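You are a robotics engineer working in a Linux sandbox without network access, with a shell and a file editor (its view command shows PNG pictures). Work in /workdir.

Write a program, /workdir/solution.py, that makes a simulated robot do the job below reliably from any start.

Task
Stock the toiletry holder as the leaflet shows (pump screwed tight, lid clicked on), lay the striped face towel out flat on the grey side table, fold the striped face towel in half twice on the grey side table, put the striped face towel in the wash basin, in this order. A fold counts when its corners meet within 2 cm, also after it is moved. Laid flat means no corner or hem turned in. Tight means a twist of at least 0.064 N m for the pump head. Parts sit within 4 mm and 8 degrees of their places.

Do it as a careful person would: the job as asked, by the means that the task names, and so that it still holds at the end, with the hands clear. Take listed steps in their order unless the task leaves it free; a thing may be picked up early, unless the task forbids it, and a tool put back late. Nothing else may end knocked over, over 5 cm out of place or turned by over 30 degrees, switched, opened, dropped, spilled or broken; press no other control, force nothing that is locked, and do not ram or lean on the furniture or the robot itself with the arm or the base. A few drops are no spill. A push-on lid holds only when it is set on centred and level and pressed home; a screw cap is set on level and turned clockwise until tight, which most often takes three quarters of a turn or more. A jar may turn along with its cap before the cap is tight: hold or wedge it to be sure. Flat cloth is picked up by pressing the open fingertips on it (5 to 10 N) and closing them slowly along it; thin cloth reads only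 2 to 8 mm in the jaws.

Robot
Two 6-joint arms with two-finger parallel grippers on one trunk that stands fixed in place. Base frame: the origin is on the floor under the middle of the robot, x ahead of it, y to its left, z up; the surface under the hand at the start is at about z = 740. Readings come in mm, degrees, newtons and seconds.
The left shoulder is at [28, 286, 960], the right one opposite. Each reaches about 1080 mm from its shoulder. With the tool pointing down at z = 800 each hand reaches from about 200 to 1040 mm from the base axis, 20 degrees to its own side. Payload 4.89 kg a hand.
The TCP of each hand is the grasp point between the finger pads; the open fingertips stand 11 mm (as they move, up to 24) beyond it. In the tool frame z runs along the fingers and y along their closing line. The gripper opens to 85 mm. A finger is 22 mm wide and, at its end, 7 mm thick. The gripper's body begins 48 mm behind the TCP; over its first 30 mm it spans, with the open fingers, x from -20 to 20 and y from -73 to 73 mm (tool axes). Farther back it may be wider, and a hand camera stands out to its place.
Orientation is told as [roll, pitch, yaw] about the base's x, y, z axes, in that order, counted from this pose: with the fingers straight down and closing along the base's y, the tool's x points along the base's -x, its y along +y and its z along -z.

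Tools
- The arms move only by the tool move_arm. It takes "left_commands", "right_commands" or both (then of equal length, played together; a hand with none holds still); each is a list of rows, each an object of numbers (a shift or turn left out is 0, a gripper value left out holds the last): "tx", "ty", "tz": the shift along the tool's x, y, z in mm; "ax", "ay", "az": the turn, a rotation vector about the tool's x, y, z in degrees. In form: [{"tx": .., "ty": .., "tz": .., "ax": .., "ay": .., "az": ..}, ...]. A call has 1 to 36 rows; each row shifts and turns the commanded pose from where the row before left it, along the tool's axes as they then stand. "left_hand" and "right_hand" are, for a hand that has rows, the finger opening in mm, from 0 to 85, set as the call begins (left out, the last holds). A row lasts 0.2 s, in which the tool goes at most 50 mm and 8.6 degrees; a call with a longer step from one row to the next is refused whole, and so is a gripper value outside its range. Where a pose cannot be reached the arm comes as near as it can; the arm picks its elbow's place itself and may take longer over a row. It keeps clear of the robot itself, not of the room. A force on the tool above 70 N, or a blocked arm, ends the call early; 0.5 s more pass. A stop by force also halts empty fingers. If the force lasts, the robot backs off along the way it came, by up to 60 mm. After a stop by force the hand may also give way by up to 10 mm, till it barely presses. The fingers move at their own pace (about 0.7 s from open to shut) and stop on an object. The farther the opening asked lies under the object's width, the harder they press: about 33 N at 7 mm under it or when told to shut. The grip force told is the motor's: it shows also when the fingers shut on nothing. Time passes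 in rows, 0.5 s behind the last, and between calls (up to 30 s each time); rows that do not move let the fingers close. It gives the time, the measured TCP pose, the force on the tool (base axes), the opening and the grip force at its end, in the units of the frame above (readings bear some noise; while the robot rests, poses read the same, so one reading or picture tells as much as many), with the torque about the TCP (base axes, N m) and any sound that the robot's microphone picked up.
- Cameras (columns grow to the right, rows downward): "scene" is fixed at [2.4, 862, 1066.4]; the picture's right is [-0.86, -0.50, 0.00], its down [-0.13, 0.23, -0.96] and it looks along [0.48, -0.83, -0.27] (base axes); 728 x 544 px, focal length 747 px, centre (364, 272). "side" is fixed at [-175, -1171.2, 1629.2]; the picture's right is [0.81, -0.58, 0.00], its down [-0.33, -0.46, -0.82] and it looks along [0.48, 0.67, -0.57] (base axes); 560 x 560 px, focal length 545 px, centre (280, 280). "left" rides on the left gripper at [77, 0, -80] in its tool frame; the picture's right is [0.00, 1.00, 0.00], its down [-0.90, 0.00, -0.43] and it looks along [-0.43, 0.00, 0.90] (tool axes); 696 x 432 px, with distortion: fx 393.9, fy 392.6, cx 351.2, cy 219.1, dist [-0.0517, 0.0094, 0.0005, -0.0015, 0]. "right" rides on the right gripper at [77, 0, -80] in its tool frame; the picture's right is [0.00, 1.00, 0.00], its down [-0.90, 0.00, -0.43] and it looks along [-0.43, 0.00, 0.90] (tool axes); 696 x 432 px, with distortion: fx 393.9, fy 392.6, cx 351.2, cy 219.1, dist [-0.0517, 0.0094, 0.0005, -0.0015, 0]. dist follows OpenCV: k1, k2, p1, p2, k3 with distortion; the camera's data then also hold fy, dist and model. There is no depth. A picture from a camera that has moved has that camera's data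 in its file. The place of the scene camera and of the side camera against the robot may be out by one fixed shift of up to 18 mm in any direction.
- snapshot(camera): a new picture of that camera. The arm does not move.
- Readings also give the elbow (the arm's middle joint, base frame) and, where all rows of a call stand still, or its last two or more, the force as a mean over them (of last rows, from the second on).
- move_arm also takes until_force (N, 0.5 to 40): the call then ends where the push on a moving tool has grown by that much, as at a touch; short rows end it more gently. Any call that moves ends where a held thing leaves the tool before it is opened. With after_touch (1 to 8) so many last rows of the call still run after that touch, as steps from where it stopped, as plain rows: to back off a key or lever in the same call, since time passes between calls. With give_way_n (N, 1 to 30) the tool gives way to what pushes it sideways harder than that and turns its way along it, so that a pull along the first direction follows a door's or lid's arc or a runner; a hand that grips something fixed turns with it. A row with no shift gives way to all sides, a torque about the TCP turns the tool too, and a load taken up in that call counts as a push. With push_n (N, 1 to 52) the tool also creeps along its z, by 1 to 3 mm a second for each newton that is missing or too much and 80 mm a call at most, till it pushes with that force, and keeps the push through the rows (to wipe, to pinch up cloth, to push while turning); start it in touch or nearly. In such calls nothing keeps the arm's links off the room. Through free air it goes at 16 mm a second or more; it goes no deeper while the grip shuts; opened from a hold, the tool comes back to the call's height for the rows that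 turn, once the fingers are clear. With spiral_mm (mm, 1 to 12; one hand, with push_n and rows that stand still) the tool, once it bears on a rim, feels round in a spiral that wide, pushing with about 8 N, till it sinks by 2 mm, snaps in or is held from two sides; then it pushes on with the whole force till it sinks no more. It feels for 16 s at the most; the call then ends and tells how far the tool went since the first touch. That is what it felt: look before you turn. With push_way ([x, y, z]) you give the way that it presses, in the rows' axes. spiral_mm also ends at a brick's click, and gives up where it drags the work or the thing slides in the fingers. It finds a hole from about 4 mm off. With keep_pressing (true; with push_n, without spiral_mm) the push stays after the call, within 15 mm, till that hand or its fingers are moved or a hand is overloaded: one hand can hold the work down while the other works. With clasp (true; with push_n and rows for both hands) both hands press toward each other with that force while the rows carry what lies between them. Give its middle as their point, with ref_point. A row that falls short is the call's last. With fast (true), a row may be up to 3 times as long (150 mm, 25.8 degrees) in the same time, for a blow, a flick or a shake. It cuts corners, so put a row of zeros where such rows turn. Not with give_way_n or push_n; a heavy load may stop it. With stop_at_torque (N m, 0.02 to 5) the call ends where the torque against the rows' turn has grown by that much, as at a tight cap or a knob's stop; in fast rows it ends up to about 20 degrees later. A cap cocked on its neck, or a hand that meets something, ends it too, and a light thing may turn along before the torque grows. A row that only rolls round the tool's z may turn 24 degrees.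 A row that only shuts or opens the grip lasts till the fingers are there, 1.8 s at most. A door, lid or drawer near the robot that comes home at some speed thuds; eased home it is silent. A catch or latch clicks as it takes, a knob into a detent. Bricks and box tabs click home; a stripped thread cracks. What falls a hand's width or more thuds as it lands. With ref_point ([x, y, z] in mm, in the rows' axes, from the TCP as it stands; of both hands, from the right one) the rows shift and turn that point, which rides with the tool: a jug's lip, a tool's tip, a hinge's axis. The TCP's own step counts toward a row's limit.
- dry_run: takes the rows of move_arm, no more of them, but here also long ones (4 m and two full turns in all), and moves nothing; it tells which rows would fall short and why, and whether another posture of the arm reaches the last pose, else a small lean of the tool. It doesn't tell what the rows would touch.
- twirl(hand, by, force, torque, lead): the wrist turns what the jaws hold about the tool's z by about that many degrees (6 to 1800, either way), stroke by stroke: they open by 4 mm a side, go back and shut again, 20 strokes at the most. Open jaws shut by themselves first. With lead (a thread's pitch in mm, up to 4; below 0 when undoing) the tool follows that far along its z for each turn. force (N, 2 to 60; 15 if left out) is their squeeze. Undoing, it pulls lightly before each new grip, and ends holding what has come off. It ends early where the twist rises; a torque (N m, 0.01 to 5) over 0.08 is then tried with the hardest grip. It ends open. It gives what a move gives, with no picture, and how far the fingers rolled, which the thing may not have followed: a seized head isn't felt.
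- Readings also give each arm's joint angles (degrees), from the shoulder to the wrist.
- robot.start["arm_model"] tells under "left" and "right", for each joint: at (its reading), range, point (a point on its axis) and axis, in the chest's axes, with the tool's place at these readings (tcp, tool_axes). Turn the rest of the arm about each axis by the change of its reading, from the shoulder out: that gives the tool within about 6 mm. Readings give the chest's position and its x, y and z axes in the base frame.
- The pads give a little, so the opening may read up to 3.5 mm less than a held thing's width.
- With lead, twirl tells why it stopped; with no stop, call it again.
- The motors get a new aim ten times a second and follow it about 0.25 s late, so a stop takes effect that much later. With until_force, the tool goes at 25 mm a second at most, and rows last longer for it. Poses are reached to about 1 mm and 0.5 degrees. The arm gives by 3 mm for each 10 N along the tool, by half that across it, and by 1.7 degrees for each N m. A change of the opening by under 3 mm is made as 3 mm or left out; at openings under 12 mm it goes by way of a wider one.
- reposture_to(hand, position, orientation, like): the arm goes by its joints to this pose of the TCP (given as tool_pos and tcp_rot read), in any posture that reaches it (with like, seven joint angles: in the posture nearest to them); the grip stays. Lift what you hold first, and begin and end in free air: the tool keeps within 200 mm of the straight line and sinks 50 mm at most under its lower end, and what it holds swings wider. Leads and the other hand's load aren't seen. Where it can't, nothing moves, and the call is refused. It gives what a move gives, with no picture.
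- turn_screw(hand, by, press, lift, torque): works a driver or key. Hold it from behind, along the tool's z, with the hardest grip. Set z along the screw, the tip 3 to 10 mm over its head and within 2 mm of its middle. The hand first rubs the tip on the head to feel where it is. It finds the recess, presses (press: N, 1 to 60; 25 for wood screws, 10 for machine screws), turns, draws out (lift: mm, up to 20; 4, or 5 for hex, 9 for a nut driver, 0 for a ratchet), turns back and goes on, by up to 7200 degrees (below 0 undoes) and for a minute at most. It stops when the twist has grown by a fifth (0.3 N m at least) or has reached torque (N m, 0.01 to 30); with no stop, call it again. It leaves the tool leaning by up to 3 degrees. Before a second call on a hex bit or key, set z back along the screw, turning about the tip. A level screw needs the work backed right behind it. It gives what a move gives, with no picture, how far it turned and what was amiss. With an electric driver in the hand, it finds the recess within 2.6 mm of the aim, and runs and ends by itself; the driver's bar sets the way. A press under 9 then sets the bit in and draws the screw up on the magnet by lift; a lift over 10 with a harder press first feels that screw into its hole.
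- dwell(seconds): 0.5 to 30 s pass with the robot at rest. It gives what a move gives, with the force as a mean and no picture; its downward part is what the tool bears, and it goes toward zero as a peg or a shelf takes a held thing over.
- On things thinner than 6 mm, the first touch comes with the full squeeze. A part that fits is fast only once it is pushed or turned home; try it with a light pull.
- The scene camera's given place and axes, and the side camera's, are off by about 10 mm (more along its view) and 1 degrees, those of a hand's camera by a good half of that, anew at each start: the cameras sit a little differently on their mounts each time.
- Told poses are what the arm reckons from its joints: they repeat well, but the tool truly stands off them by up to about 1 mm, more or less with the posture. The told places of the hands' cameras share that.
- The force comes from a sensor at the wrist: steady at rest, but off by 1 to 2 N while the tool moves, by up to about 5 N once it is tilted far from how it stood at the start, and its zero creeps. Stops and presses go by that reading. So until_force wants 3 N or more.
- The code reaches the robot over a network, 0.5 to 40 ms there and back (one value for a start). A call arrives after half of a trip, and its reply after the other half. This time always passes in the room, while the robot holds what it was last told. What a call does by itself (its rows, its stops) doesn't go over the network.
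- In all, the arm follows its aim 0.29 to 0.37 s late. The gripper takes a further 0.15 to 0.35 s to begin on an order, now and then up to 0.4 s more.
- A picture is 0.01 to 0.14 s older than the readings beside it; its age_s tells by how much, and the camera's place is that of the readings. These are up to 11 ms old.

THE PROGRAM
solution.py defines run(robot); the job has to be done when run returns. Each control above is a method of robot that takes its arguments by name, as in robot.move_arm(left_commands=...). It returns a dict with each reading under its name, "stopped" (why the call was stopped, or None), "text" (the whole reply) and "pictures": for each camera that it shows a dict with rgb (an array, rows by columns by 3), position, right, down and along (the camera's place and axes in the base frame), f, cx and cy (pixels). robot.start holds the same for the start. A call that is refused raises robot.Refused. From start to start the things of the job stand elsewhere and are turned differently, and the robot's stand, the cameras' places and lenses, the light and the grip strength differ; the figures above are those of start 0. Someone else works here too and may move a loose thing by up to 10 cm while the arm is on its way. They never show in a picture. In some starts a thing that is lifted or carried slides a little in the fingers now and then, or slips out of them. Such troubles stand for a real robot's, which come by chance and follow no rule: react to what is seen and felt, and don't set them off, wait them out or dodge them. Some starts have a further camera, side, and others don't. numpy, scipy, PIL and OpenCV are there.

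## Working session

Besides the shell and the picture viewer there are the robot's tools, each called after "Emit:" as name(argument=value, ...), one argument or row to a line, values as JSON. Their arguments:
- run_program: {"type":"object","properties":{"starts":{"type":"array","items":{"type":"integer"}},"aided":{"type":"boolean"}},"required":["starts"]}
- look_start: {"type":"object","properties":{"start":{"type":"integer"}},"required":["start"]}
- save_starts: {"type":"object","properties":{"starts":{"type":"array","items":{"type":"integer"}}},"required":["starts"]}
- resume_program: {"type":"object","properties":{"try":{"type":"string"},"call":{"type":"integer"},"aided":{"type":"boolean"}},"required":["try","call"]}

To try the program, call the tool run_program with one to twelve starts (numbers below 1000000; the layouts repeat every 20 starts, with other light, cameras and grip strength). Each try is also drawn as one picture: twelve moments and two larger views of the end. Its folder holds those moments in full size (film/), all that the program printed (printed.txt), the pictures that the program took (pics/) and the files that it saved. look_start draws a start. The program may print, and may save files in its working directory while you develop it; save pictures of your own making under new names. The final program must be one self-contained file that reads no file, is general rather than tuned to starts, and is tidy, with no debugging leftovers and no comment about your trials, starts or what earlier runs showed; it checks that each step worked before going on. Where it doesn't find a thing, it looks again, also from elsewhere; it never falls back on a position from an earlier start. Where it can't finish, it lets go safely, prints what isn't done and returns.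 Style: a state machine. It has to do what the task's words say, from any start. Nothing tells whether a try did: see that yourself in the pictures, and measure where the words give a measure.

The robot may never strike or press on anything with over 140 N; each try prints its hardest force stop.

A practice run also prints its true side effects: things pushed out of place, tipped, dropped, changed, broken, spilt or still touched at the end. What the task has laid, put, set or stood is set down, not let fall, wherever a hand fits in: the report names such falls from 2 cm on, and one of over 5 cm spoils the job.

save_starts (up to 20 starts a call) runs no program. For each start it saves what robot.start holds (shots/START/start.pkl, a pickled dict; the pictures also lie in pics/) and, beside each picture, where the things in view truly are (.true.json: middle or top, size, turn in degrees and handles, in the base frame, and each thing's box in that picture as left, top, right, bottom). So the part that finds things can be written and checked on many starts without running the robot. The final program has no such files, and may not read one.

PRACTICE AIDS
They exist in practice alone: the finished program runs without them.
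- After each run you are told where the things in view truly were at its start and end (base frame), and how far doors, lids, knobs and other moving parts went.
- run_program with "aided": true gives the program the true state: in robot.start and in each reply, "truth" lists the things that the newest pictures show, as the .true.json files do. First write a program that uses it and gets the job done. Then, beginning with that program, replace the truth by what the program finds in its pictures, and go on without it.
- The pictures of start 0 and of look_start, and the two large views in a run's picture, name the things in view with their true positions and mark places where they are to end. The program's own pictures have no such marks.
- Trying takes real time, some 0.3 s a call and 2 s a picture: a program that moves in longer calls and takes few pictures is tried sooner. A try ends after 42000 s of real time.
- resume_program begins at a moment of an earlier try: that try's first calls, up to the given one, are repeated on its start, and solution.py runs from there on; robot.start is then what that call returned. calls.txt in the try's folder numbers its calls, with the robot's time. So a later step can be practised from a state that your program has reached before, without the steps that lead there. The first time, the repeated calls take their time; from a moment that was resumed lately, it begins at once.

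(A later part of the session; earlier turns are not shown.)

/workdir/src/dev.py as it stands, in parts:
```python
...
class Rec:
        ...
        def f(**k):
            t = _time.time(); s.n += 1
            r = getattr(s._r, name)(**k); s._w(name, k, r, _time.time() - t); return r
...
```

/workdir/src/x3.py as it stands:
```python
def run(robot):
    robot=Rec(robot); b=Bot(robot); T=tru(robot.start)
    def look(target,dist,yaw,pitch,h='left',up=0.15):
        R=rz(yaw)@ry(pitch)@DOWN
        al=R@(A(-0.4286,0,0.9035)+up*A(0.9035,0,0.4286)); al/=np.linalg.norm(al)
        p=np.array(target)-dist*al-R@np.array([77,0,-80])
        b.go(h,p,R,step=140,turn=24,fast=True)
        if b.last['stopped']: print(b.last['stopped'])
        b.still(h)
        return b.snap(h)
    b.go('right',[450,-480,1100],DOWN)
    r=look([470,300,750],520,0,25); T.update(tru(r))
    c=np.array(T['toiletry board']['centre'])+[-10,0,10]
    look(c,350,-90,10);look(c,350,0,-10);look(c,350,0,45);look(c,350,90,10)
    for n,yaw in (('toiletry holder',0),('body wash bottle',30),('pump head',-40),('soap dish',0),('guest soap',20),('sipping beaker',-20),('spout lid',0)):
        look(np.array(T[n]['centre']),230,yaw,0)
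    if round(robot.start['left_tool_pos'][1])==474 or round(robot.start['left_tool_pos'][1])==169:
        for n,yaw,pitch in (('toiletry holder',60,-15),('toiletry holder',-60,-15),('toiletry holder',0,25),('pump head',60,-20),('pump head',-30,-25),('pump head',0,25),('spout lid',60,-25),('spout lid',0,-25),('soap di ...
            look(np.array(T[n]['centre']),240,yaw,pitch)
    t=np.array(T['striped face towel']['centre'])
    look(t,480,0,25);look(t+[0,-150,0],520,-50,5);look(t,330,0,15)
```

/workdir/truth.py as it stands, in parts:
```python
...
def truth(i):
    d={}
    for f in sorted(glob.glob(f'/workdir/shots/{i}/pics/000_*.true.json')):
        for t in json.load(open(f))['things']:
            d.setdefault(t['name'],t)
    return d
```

View /workdir/v/a.png

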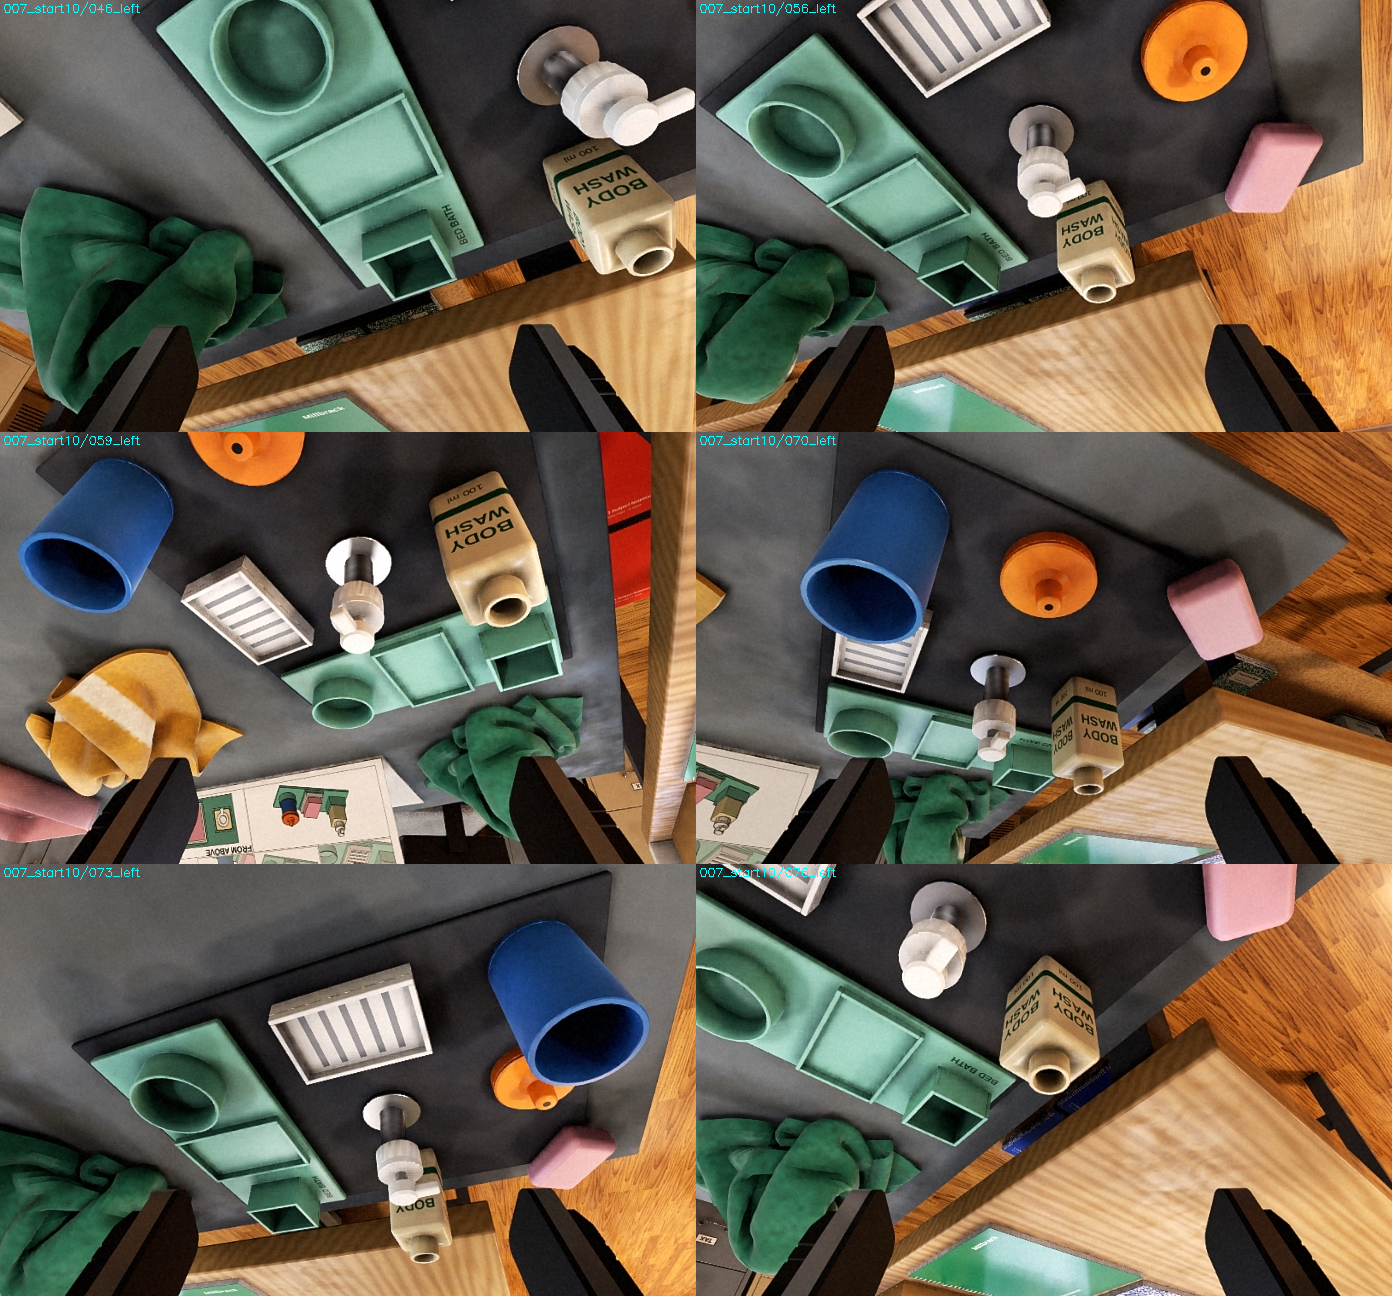

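```bash
cd /workdir; cat > devlib.py <<'E'
import json,glob,cv2,numpy as np
from scipy.spatial.transform import Rotation
np.set_printoptions(suppress=True,precision=2,linewidth=200)
def load(run):
    """list of dicts: cam, pic (as the robot gives it), reading (last reply with poses), truth, n, file"""
    files=sorted(f for f in glob.glob(f'/workdir/runs/{run}/pics/*.png') if '/000_' not in f)
    L=[json.loads(l) for l in open(f'/workdir/runs/{run}/log.jsonl')]
    snaps=[d for d in L if d['name']=='snapshot']
    files=files[len(files)-len(snaps):] if len(files)>=len(snaps) else files
    out=[];last=None;k=0
    for d in L:
        r=d['reply']
        if 'left_tool_pos' in r: last=r
        if d['name']=='snapshot':
            c=d['args']['camera']; p={a:(np.array(b) if isinstance(b,list) else b) for a,b in r['cams'][c].items()}
            if k>=len(files): break
            p['rgb']=cv2.imread(files[k])[:,:,::-1].copy()
            out.append(dict(cam=c,pic=p,reading=last,truth={t['name']:t for t in r.get('truth',[])},n=d['n'],file=files[k])); k+=1
    return out
E
cat > ba.py <<'E'
import sys
from devlib import *
from scipy.optimize import least_squares
def ba(run):
    D=[d for d in load(run) if d['cam']=='left']
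    sift=cv2.SIFT_create(1500,contrastThreshold=0.02);F=[]
    for d in D:
        p=d['pic'];g=cv2.cvtColor(p['rgb'],cv2.COLOR_RGB2GRAY);m=np.full(g.shape,255,np.uint8);m[260:,:260]=0;m[260:,440:]=0
        k,de=sift.detectAndCompute(g,m)
        K=np.array([[p['f'],0,p['cx']],[0,p['fy'],p['cy']],[0,0,1]])
        u=cv2.undistortPoints(np.array([x.pt for x in k])[:,None]-0.25,K,p['dist'])[:,0]
        F.append((np.c_[u,np.ones(len(u))],de,np.array([p['right'],p['down'],p['along']]).T,p['position']))
    M=[]
    for i in range(len(F)):
        for j in range(i):
            for a,b in cv2.BFMatcher().knnMatch(F[i][1],F[j][1],k=2):
                if a.distance<0.7*b.distance: M.append((i,j,*F[i][0][a.queryIdx],*F[j][0][a.trainIdx]))
    M=np.array(M);I=M[:,0].astype(int);J=M[:,1].astype(int)
    Rs=np.array([f[2] for f in F]);Ps=np.array([f[3] for f in F])
    def res(x):
        dR=Rotation.from_rotvec(np.radians(x[:3])).as_matrix();R=Rs@dR;P=Ps+Rs@x[3:]
        a=np.einsum('nij,nj->ni',R[I],M[:,2:5]);b=np.einsum('nij,nj->ni',R[J],M[:,5:8]);t=P[J]-P[I]
        return 394*np.sum(np.cross(a,b)*t,1)/np.sqrt(np.sum(np.cross(a,t)**2,1)+np.sum(np.cross(b,t)**2,1))
    x=np.zeros(6)
    for s in (8,3,1,.5): x=least_squares(res,x,loss='cauchy',f_scale=s).x
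    r=res(x);print(run,x,len(r),(abs(r)<1).sum(),np.median(abs(r)))
    return x
if __name__=='__main__':
    out={}
    for s in (0,3,4,6,7,8,9,10,13,14,18,19): out[s]=ba(f'007_start{s}').tolist()
    json.dump(out,open('ba.json','w'))
E
python3 ba.py
```

```text
007_start0 [ 0.29 -0.65 -0.42 -4.64  0.86 -4.52] 8624 3566 2.463051653006532
007_start3 [-0.48  0.19  0.29 -2.71  0.79 -8.15] 3030 1457 1.2014278518560246
007_start4 [ 0.63  0.08  0.46 -3.82 -2.95 -4.72] 2747 1322 1.1725862411701116
007_start6 [-0.81  0.11 -0.01  3.58  8.31 -7.96] 3032 1530 0.9594872470564815
007_start7 [ 0.09  0.33 -0.25  6.21  2.11  1.14] 2914 1423 1.0730351442652741
007_start8 [ 0.    0.18  0.05 -3.72  3.32  1.84] 3286 1419 1.9122478145383355
007_start9 [ 0.62 -0.09 -0.22  0.22 -1.44 -0.48] 3190 1517 1.2980147764504437
007_start10 [ 0.02 -0.19  0.25 -0.26 -4.62 11.31] 6941 2157 14.592533363466393
007_start13 [ -0.09   0.28   0.31  -5.16   0.37 -11.23] 2983 1170 3.670593975114229
007_start14 [-0.44  0.07  0.36 -4.65 -0.11 -3.51] 3172 1329 1.9037161035115058
007_start18 [-0.7   0.23  0.11  2.11 -0.61  3.57] 2770 1221 1.7172917965553767
007_start19 [-0.4  -0.13 -0.14  1.37 -2.25 -8.41] 3019 1295 2.0428004420604347
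```

```bash
cd /workdir
cat > /tmp/r.py <<'E'
from devlib import *
B=json.load(open('ba.json'))
def cam(d,x):
    p=d['pic'];R=np.array([p['right'],p['down'],p['along']]).T
    return R@Rotation.from_rotvec(np.radians(x[:3])).as_matrix(),p['position']+R@x[3:]
def rect(d,x,o,u,v,w,h,s):
    R,P=cam(d,np.array(x));p=d['pic']
    a,b=np.meshgrid((np.arange(w*s)+.5)/s-w/2,(np.arange(h*s)+.5)/s-h/2)
    X=np.array(o)+a[...,None]*u+b[...,None]*v
    K=np.array([[p['f'],0,p['cx']],[0,p['fy'],p['cy']],[0,0,1]])
    q=cv2.projectPoints(((X-P)@R).reshape(-1,3),np.zeros(3),np.zeros(3),K,p['dist'])[0].reshape(*a.shape,2).astype('f4')
    im=cv2.remap(p['rgb'],q[...,0],q[...,1],cv2.INTER_CUBIC)[:,:,::-1].copy()
    for k in range(-w//2//10*10,w//2+1,10):
        X=int((k+w/2)*s);cv2.line(im,(X,0),(X,8),(0,255,255));cv2.putText(im,str(k),(X-8,20),0,.3,(0,255,255))
        for j in range(-h//2//10*10,h//2+1,10): cv2.circle(im,(X,int((j+h/2)*s)),1,(0,0,255),-1)
    return im
if __name__=='__main__':
    D=load('007_start10');t=D[1]['truth']['toiletry holder'];a=np.radians(t['yaw']);u=np.array([np.cos(a),np.sin(a),0]);v=np.array([u[1],-u[0],0])
    c=t['centre']
    ims=[rect(D[14],B['10'],[c[0],c[1],z],u,v,240,110,5) for z in (757,781)]
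    cv2.imwrite('v/a.png',np.vstack(ims))
    D0=load('007_start8');t=D0[1]['truth']['pump head'];a=np.radians(t['yaw']);print(t)
    u=np.array([np.cos(a),np.sin(a),0]);v=np.array([u[1],-u[0],0])
    ims=[rect(D0[k],B['8'],t['centre'],u,v,80,90,6) for k in (1,4,7)]
    D0=load('007_start0');t=D0[1]['truth']['pump head'];a=np.radians(t['yaw']);print(t)
    u=np.array([np.cos(a),np.sin(a),0]);v=np.array([u[1],-u[0],0])
    ims2=[rect(D0[k],B['0'],t['centre'],u,v,80,90,6) for k in (15,16,17)]
    cv2.imwrite('v/b.png',np.vstack([np.hstack(ims),np.hstack(ims2)]))
E
PYTHONPATH=. python3 /tmp/r.py
```

```text
Traceback (most recent call last):
  File "/tmp/r.py", line 1, in <module>
    from devlib import *
  File "/workdir/devlib.py", line 1, in <module>
    import json,glob,cv2,numpy as np
ModuleNotFoundError: No module named 'cv2'
```

View /workdir/v/a.png

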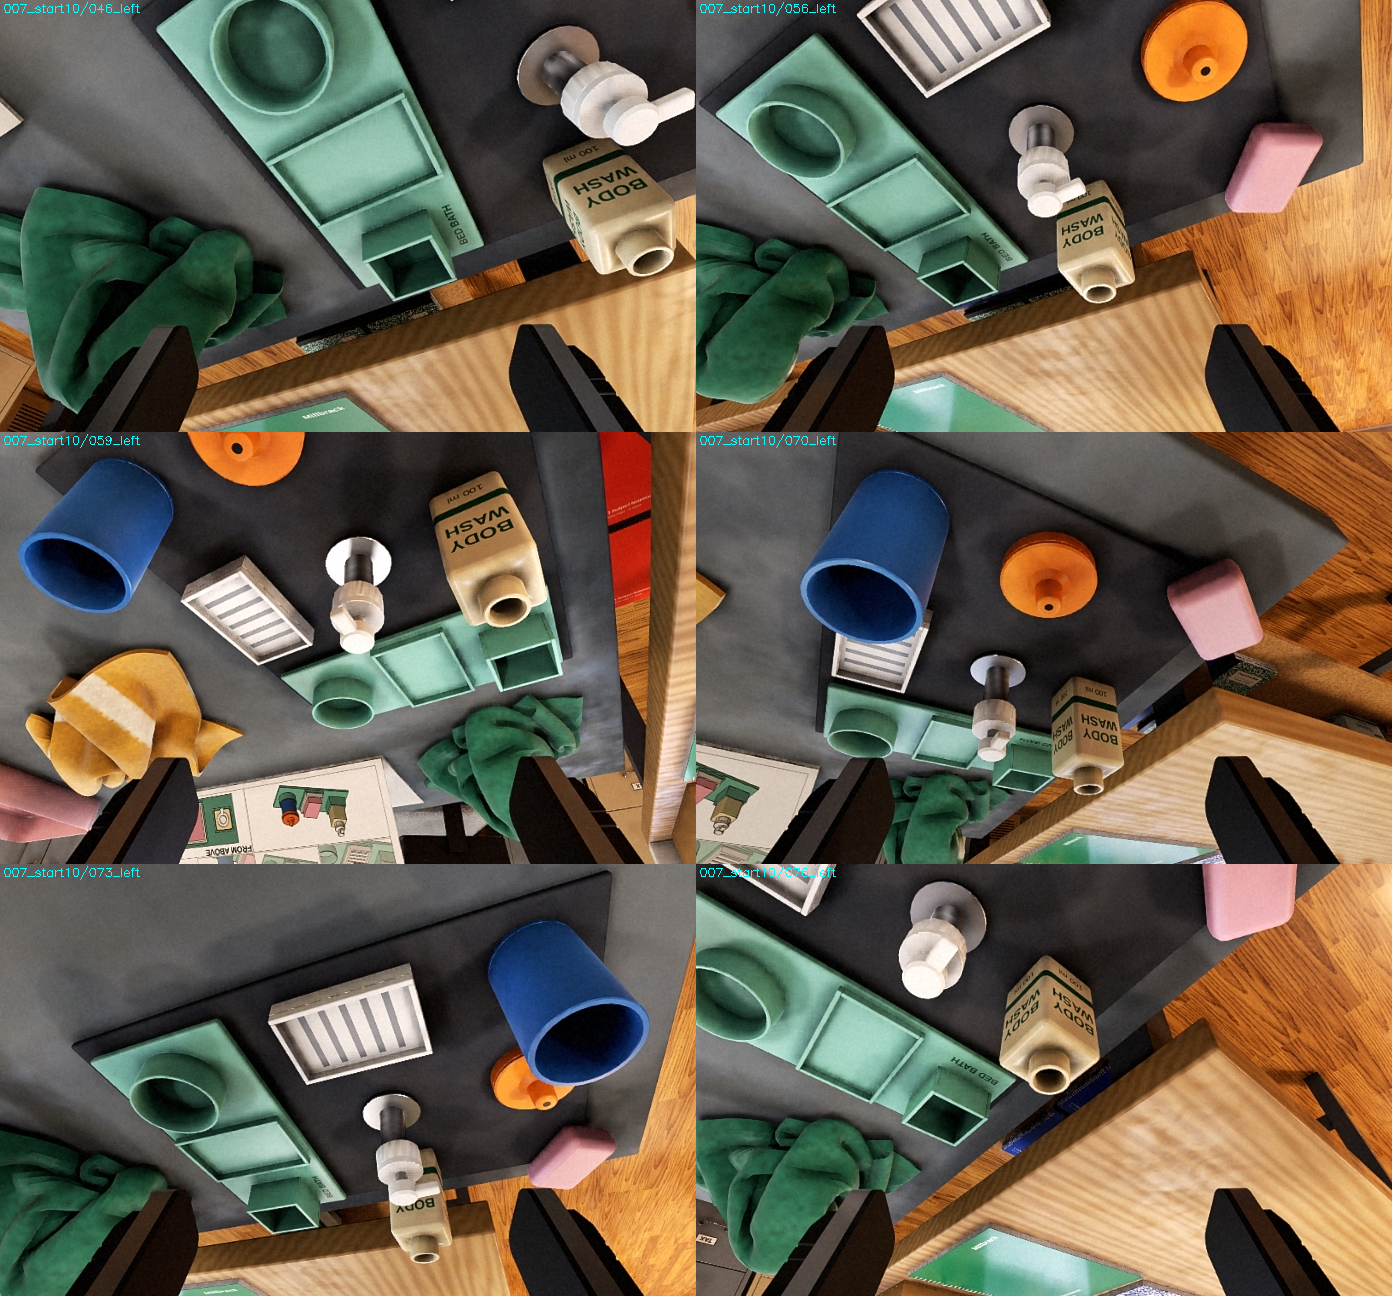

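View /workdir/v/b.png

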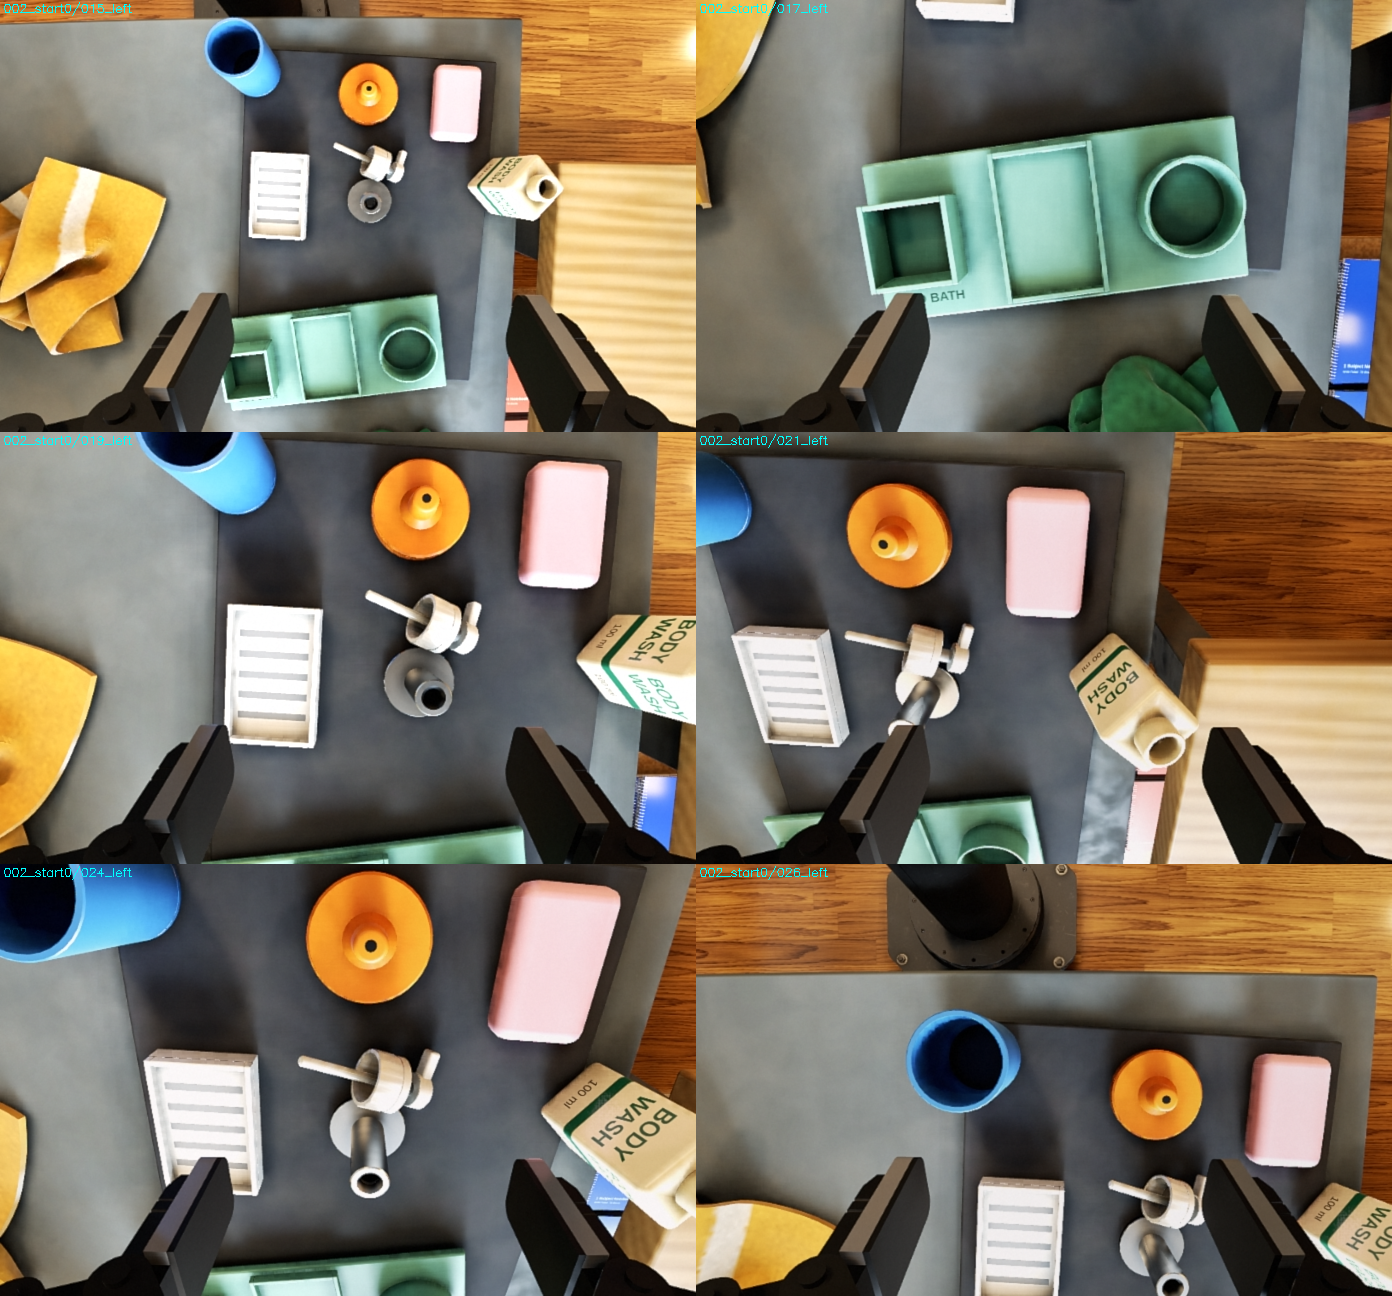

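```bash
cd /workdir; mv /tmp/r.py rectv.py; python3 rectv.py
```

```text
{'name': 'pump head', 'centre': [526.0, 290.0, 758.0], 'size': [29.0, 36.0, 69.0], 'yaw': 113.0, 'tilt': 90, 'foot_top_z': [737.0, 780.0]}
{'name': 'pump head', 'centre': [396.0, 232.0, 764.0], 'size': [29.0, 36.0, 69.0], 'yaw': 104.0, 'tilt': 107, 'foot_top_z': [736.0, 791.0]}
```

```bash
cd /workdir; ls; ls src runs; cat src/base.py; cat src/dev.py; cat devlib.py; cat rectv.py
```

```text
ba.json
ba.py
devlib.py
mont.py
pics
rectv.py
runs
shots
solution.py
src
start0
times.py
truth.py
v
runs:
002_start0
003_start0
004_start0
004_start1
004_start2
004_start3
005_start2
006_start12
006_start15
006_start16
006_start17
006_start2
006_start4
006_start6
006_start9
007_start0
007_start10
007_start13
007_start14
007_start18
007_start19
007_start3
007_start4
007_start6
007_start7
007_start8
007_start9

src:
base.py
dev.py
x1.py
x2.py
x2_towel_v1.py
x3.py
import math
import numpy as np
import cv2
from scipy.spatial.transform import Rotation
np.set_printoptions(suppress=True,precision=1,linewidth=200)
DOWN = np.diag([-1.0, 1.0, -1.0])

def rot(axis, deg):
    return Rotation.from_rotvec(np.radians(deg) * np.asarray(axis, float) / np.linalg.norm(axis)).as_matrix()
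def rz(d): return rot([0,0,1],d)
def ry(d): return rot([0,1,0],d)
def rx(d): return rot([1,0,0],d)
def from_rpy(rpy):
    return Rotation.from_euler('xyz', rpy, degrees=True).as_matrix() @ DOWN
def to_rpy(R):
    return Rotation.from_matrix(R @ DOWN).as_euler('xyz', degrees=True)
def A(*a): return np.array(a,float)
ZERO=dict(tx=0.0)
class Bot:
    def __init__(s, robot):
        s.r = robot; s.last = robot.start
        if 'left_tool_pos' not in s.last: s.last=robot.dwell(seconds=0.5)
    def pose(s, h):
        return np.array(s.last[h+'_tool_pos'], float), from_rpy(s.last[h+'_tcp_rot'])
    def call(s, **k):
        s.last = s.r.move_arm(**k); return s.last
    def path(s, step=45, turn=8, opts={}, **ways):
        """ways: hand -> list of (p,R)"""
        cur={h:s.pose(h) for h in ways}; out={h:[] for h in ways}
        for j in range(len(next(iter(ways.values())))):
            n=1; seg={}
            for h,w in ways.items():
                p0,R0=cur[h]; p,R=w[j]; p=np.array(p,float); R=R0 if R is None else R
                rv=Rotation.from_matrix(R0.T@R).as_rotvec()
                n=max(n,int(math.ceil(max(np.linalg.norm(p-p0)/step,np.degrees(np.linalg.norm(rv))/turn))))
                seg[h]=(p0,R0,p,rv); cur[h]=(p,R)
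            for h,(p0,R0,p,rv) in seg.items():
                for i in range(n):
                    Ri=R0@Rotation.from_rotvec(rv*i/n).as_matrix()
                    out[h].append(dict(zip(('tx','ty','tz','ax','ay','az'),map(float,(*(Ri.T@(p-p0)/n),*(np.degrees(rv)/n))))))
        N=len(next(iter(out.values())))
        for i in range(0,N,36):
            s.call(**{h+'_commands':r[i:i+36] for h,r in out.items()},**opts)
            if s.last['stopped']: break
        return s.last
    def go(s, h, p, R=None, hand=None, step=45, turn=8, **k):
        if hand is not None: k[h+'_hand']=hand
        return s.path(step,turn,k,**{h:[(p,R)]})
    def still(s,h,n=1,hand=None,**k):
        if hand is not None: k[h+'_hand']=hand
        return s.call(**{h+'_commands':[ZERO]*n},**k)
    def snap(s, c):
        s.pic = s.r.snapshot(camera=c)
        return s.pic
    def show(s,tag,*hs):
        r=s.last
        print(tag,r['stopped'] or '',*[f"{h[0]} {np.array(r[h+'_tool_pos'])} F{np.array(r[h+'_ft_force'])} w{r[h+'_grip_width']}" for h in hs])

import json as _json, time as _time, pickle as _pickle
class Rec:
    """development only: logs calls and replies"""
    def __init__(s, robot):
        s._r = robot; s.start = robot.start; s.Refused = robot.Refused; s.n = 0
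        s.f = open('log.jsonl', 'w'); s._w('start', {}, robot.start, 0)
    def _w(s, name, k, r, dt):
        d = {a: b for a, b in r.items() if a not in ('pictures',)}
        d['cams'] = {c: {a: np.asarray(b).tolist() for a, b in p.items() if a != 'rgb'} for c, p in r.get('pictures', {}).items()}
        s.f.write(_json.dumps(dict(n=s.n, name=name, args=k, dt=dt, reply=d), default=lambda o: np.asarray(o).tolist()) + '\n'); s.f.flush()
    def __getattr__(s, name):
        def f(**k):
            t = _time.time(); s.n += 1
            r = getattr(s._r, name)(**k); s._w(name, k, r, _time.time() - t); return r
        return f
def tru(r):
    return {t['name']: t for t in r['truth']}
import json,glob,cv2,numpy as np
from scipy.spatial.transform import Rotation
np.set_printoptions(suppress=True,precision=2,linewidth=200)
def load(run):
    """list of dicts: cam, pic (as the robot gives it), reading (last reply with poses), truth, n, file"""
    files=sorted(f for f in glob.glob(f'/workdir/runs/{run}/pics/*.png') if '/000_' not in f)
    L=[json.loads(l) for l in open(f'/workdir/runs/{run}/log.jsonl')]
    snaps=[d for d in L if d['name']=='snapshot']
    files=files[len(files)-len(snaps):] if len(files)>=len(snaps) else files
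    out=[];last=None;k=0
    for d in L:
        r=d['reply']
        if 'left_tool_pos' in r: last=r
        if d['name']=='snapshot':
            c=d['args']['camera']; p={a:(np.array(b) if isinstance(b,list) else b) for a,b in r['cams'][c].items()}
            if k>=len(files): break
            p['rgb']=cv2.imread(files[k])[:,:,::-1].copy()
            out.append(dict(cam=c,pic=p,reading=last,truth={t['name']:t for t in r.get('truth',[])},n=d['n'],file=files[k])); k+=1
    return out
from devlib import *
B=json.load(open('ba.json'))
def cam(d,x):
    p=d['pic'];R=np.array([p['right'],p['down'],p['along']]).T
    return R@Rotation.from_rotvec(np.radians(x[:3])).as_matrix(),p['position']+R@x[3:]
def rect(d,x,o,u,v,w,h,s):
    R,P=cam(d,np.array(x));p=d['pic']
    a,b=np.meshgrid((np.arange(w*s)+.5)/s-w/2,(np.arange(h*s)+.5)/s-h/2)
    X=np.array(o)+a[...,None]*u+b[...,None]*v
    K=np.array([[p['f'],0,p['cx']],[0,p['fy'],p['cy']],[0,0,1]])
    q=cv2.projectPoints(((X-P)@R).reshape(-1,3),np.zeros(3),np.zeros(3),K,p['dist'])[0].reshape(*a.shape,2).astype('f4')
    im=cv2.remap(p['rgb'],q[...,0],q[...,1],cv2.INTER_CUBIC)[:,:,::-1].copy()
    for k in range(-w//2//10*10,w//2+1,10):
        X=int((k+w/2)*s);cv2.line(im,(X,0),(X,8),(0,255,255));cv2.putText(im,str(k),(X-8,20),0,.3,(0,255,255))
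        for j in range(-h//2//10*10,h//2+1,10): cv2.circle(im,(X,int((j+h/2)*s)),1,(0,0,255),-1)
    return im
if __name__=='__main__':
    D=load('007_start10');t=D[1]['truth']['toiletry holder'];a=np.radians(t['yaw']);u=np.array([np.cos(a),np.sin(a),0]);v=np.array([u[1],-u[0],0])
    c=t['centre']
    ims=[rect(D[14],B['10'],[c[0],c[1],z],u,v,240,110,5) for z in (757,781)]
    cv2.imwrite('v/a.png',np.vstack(ims))
    D0=load('007_start8');t=D0[1]['truth']['pump head'];a=np.radians(t['yaw']);print(t)
    u=np.array([np.cos(a),np.sin(a),0]);v=np.array([u[1],-u[0],0])
    ims=[rect(D0[k],B['8'],t['centre'],u,v,80,90,6) for k in (1,4,7)]
    D0=load('007_start0');t=D0[1]['truth']['pump head'];a=np.radians(t['yaw']);print(t)
    u=np.array([np.cos(a),np.sin(a),0]);v=np.array([u[1],-u[0],0])
    ims2=[rect(D0[k],B['0'],t['centre'],u,v,80,90,6) for k in (15,16,17)]
    cv2.imwrite('v/b.png',np.vstack([np.hstack(ims),np.hstack(ims2)]))
```

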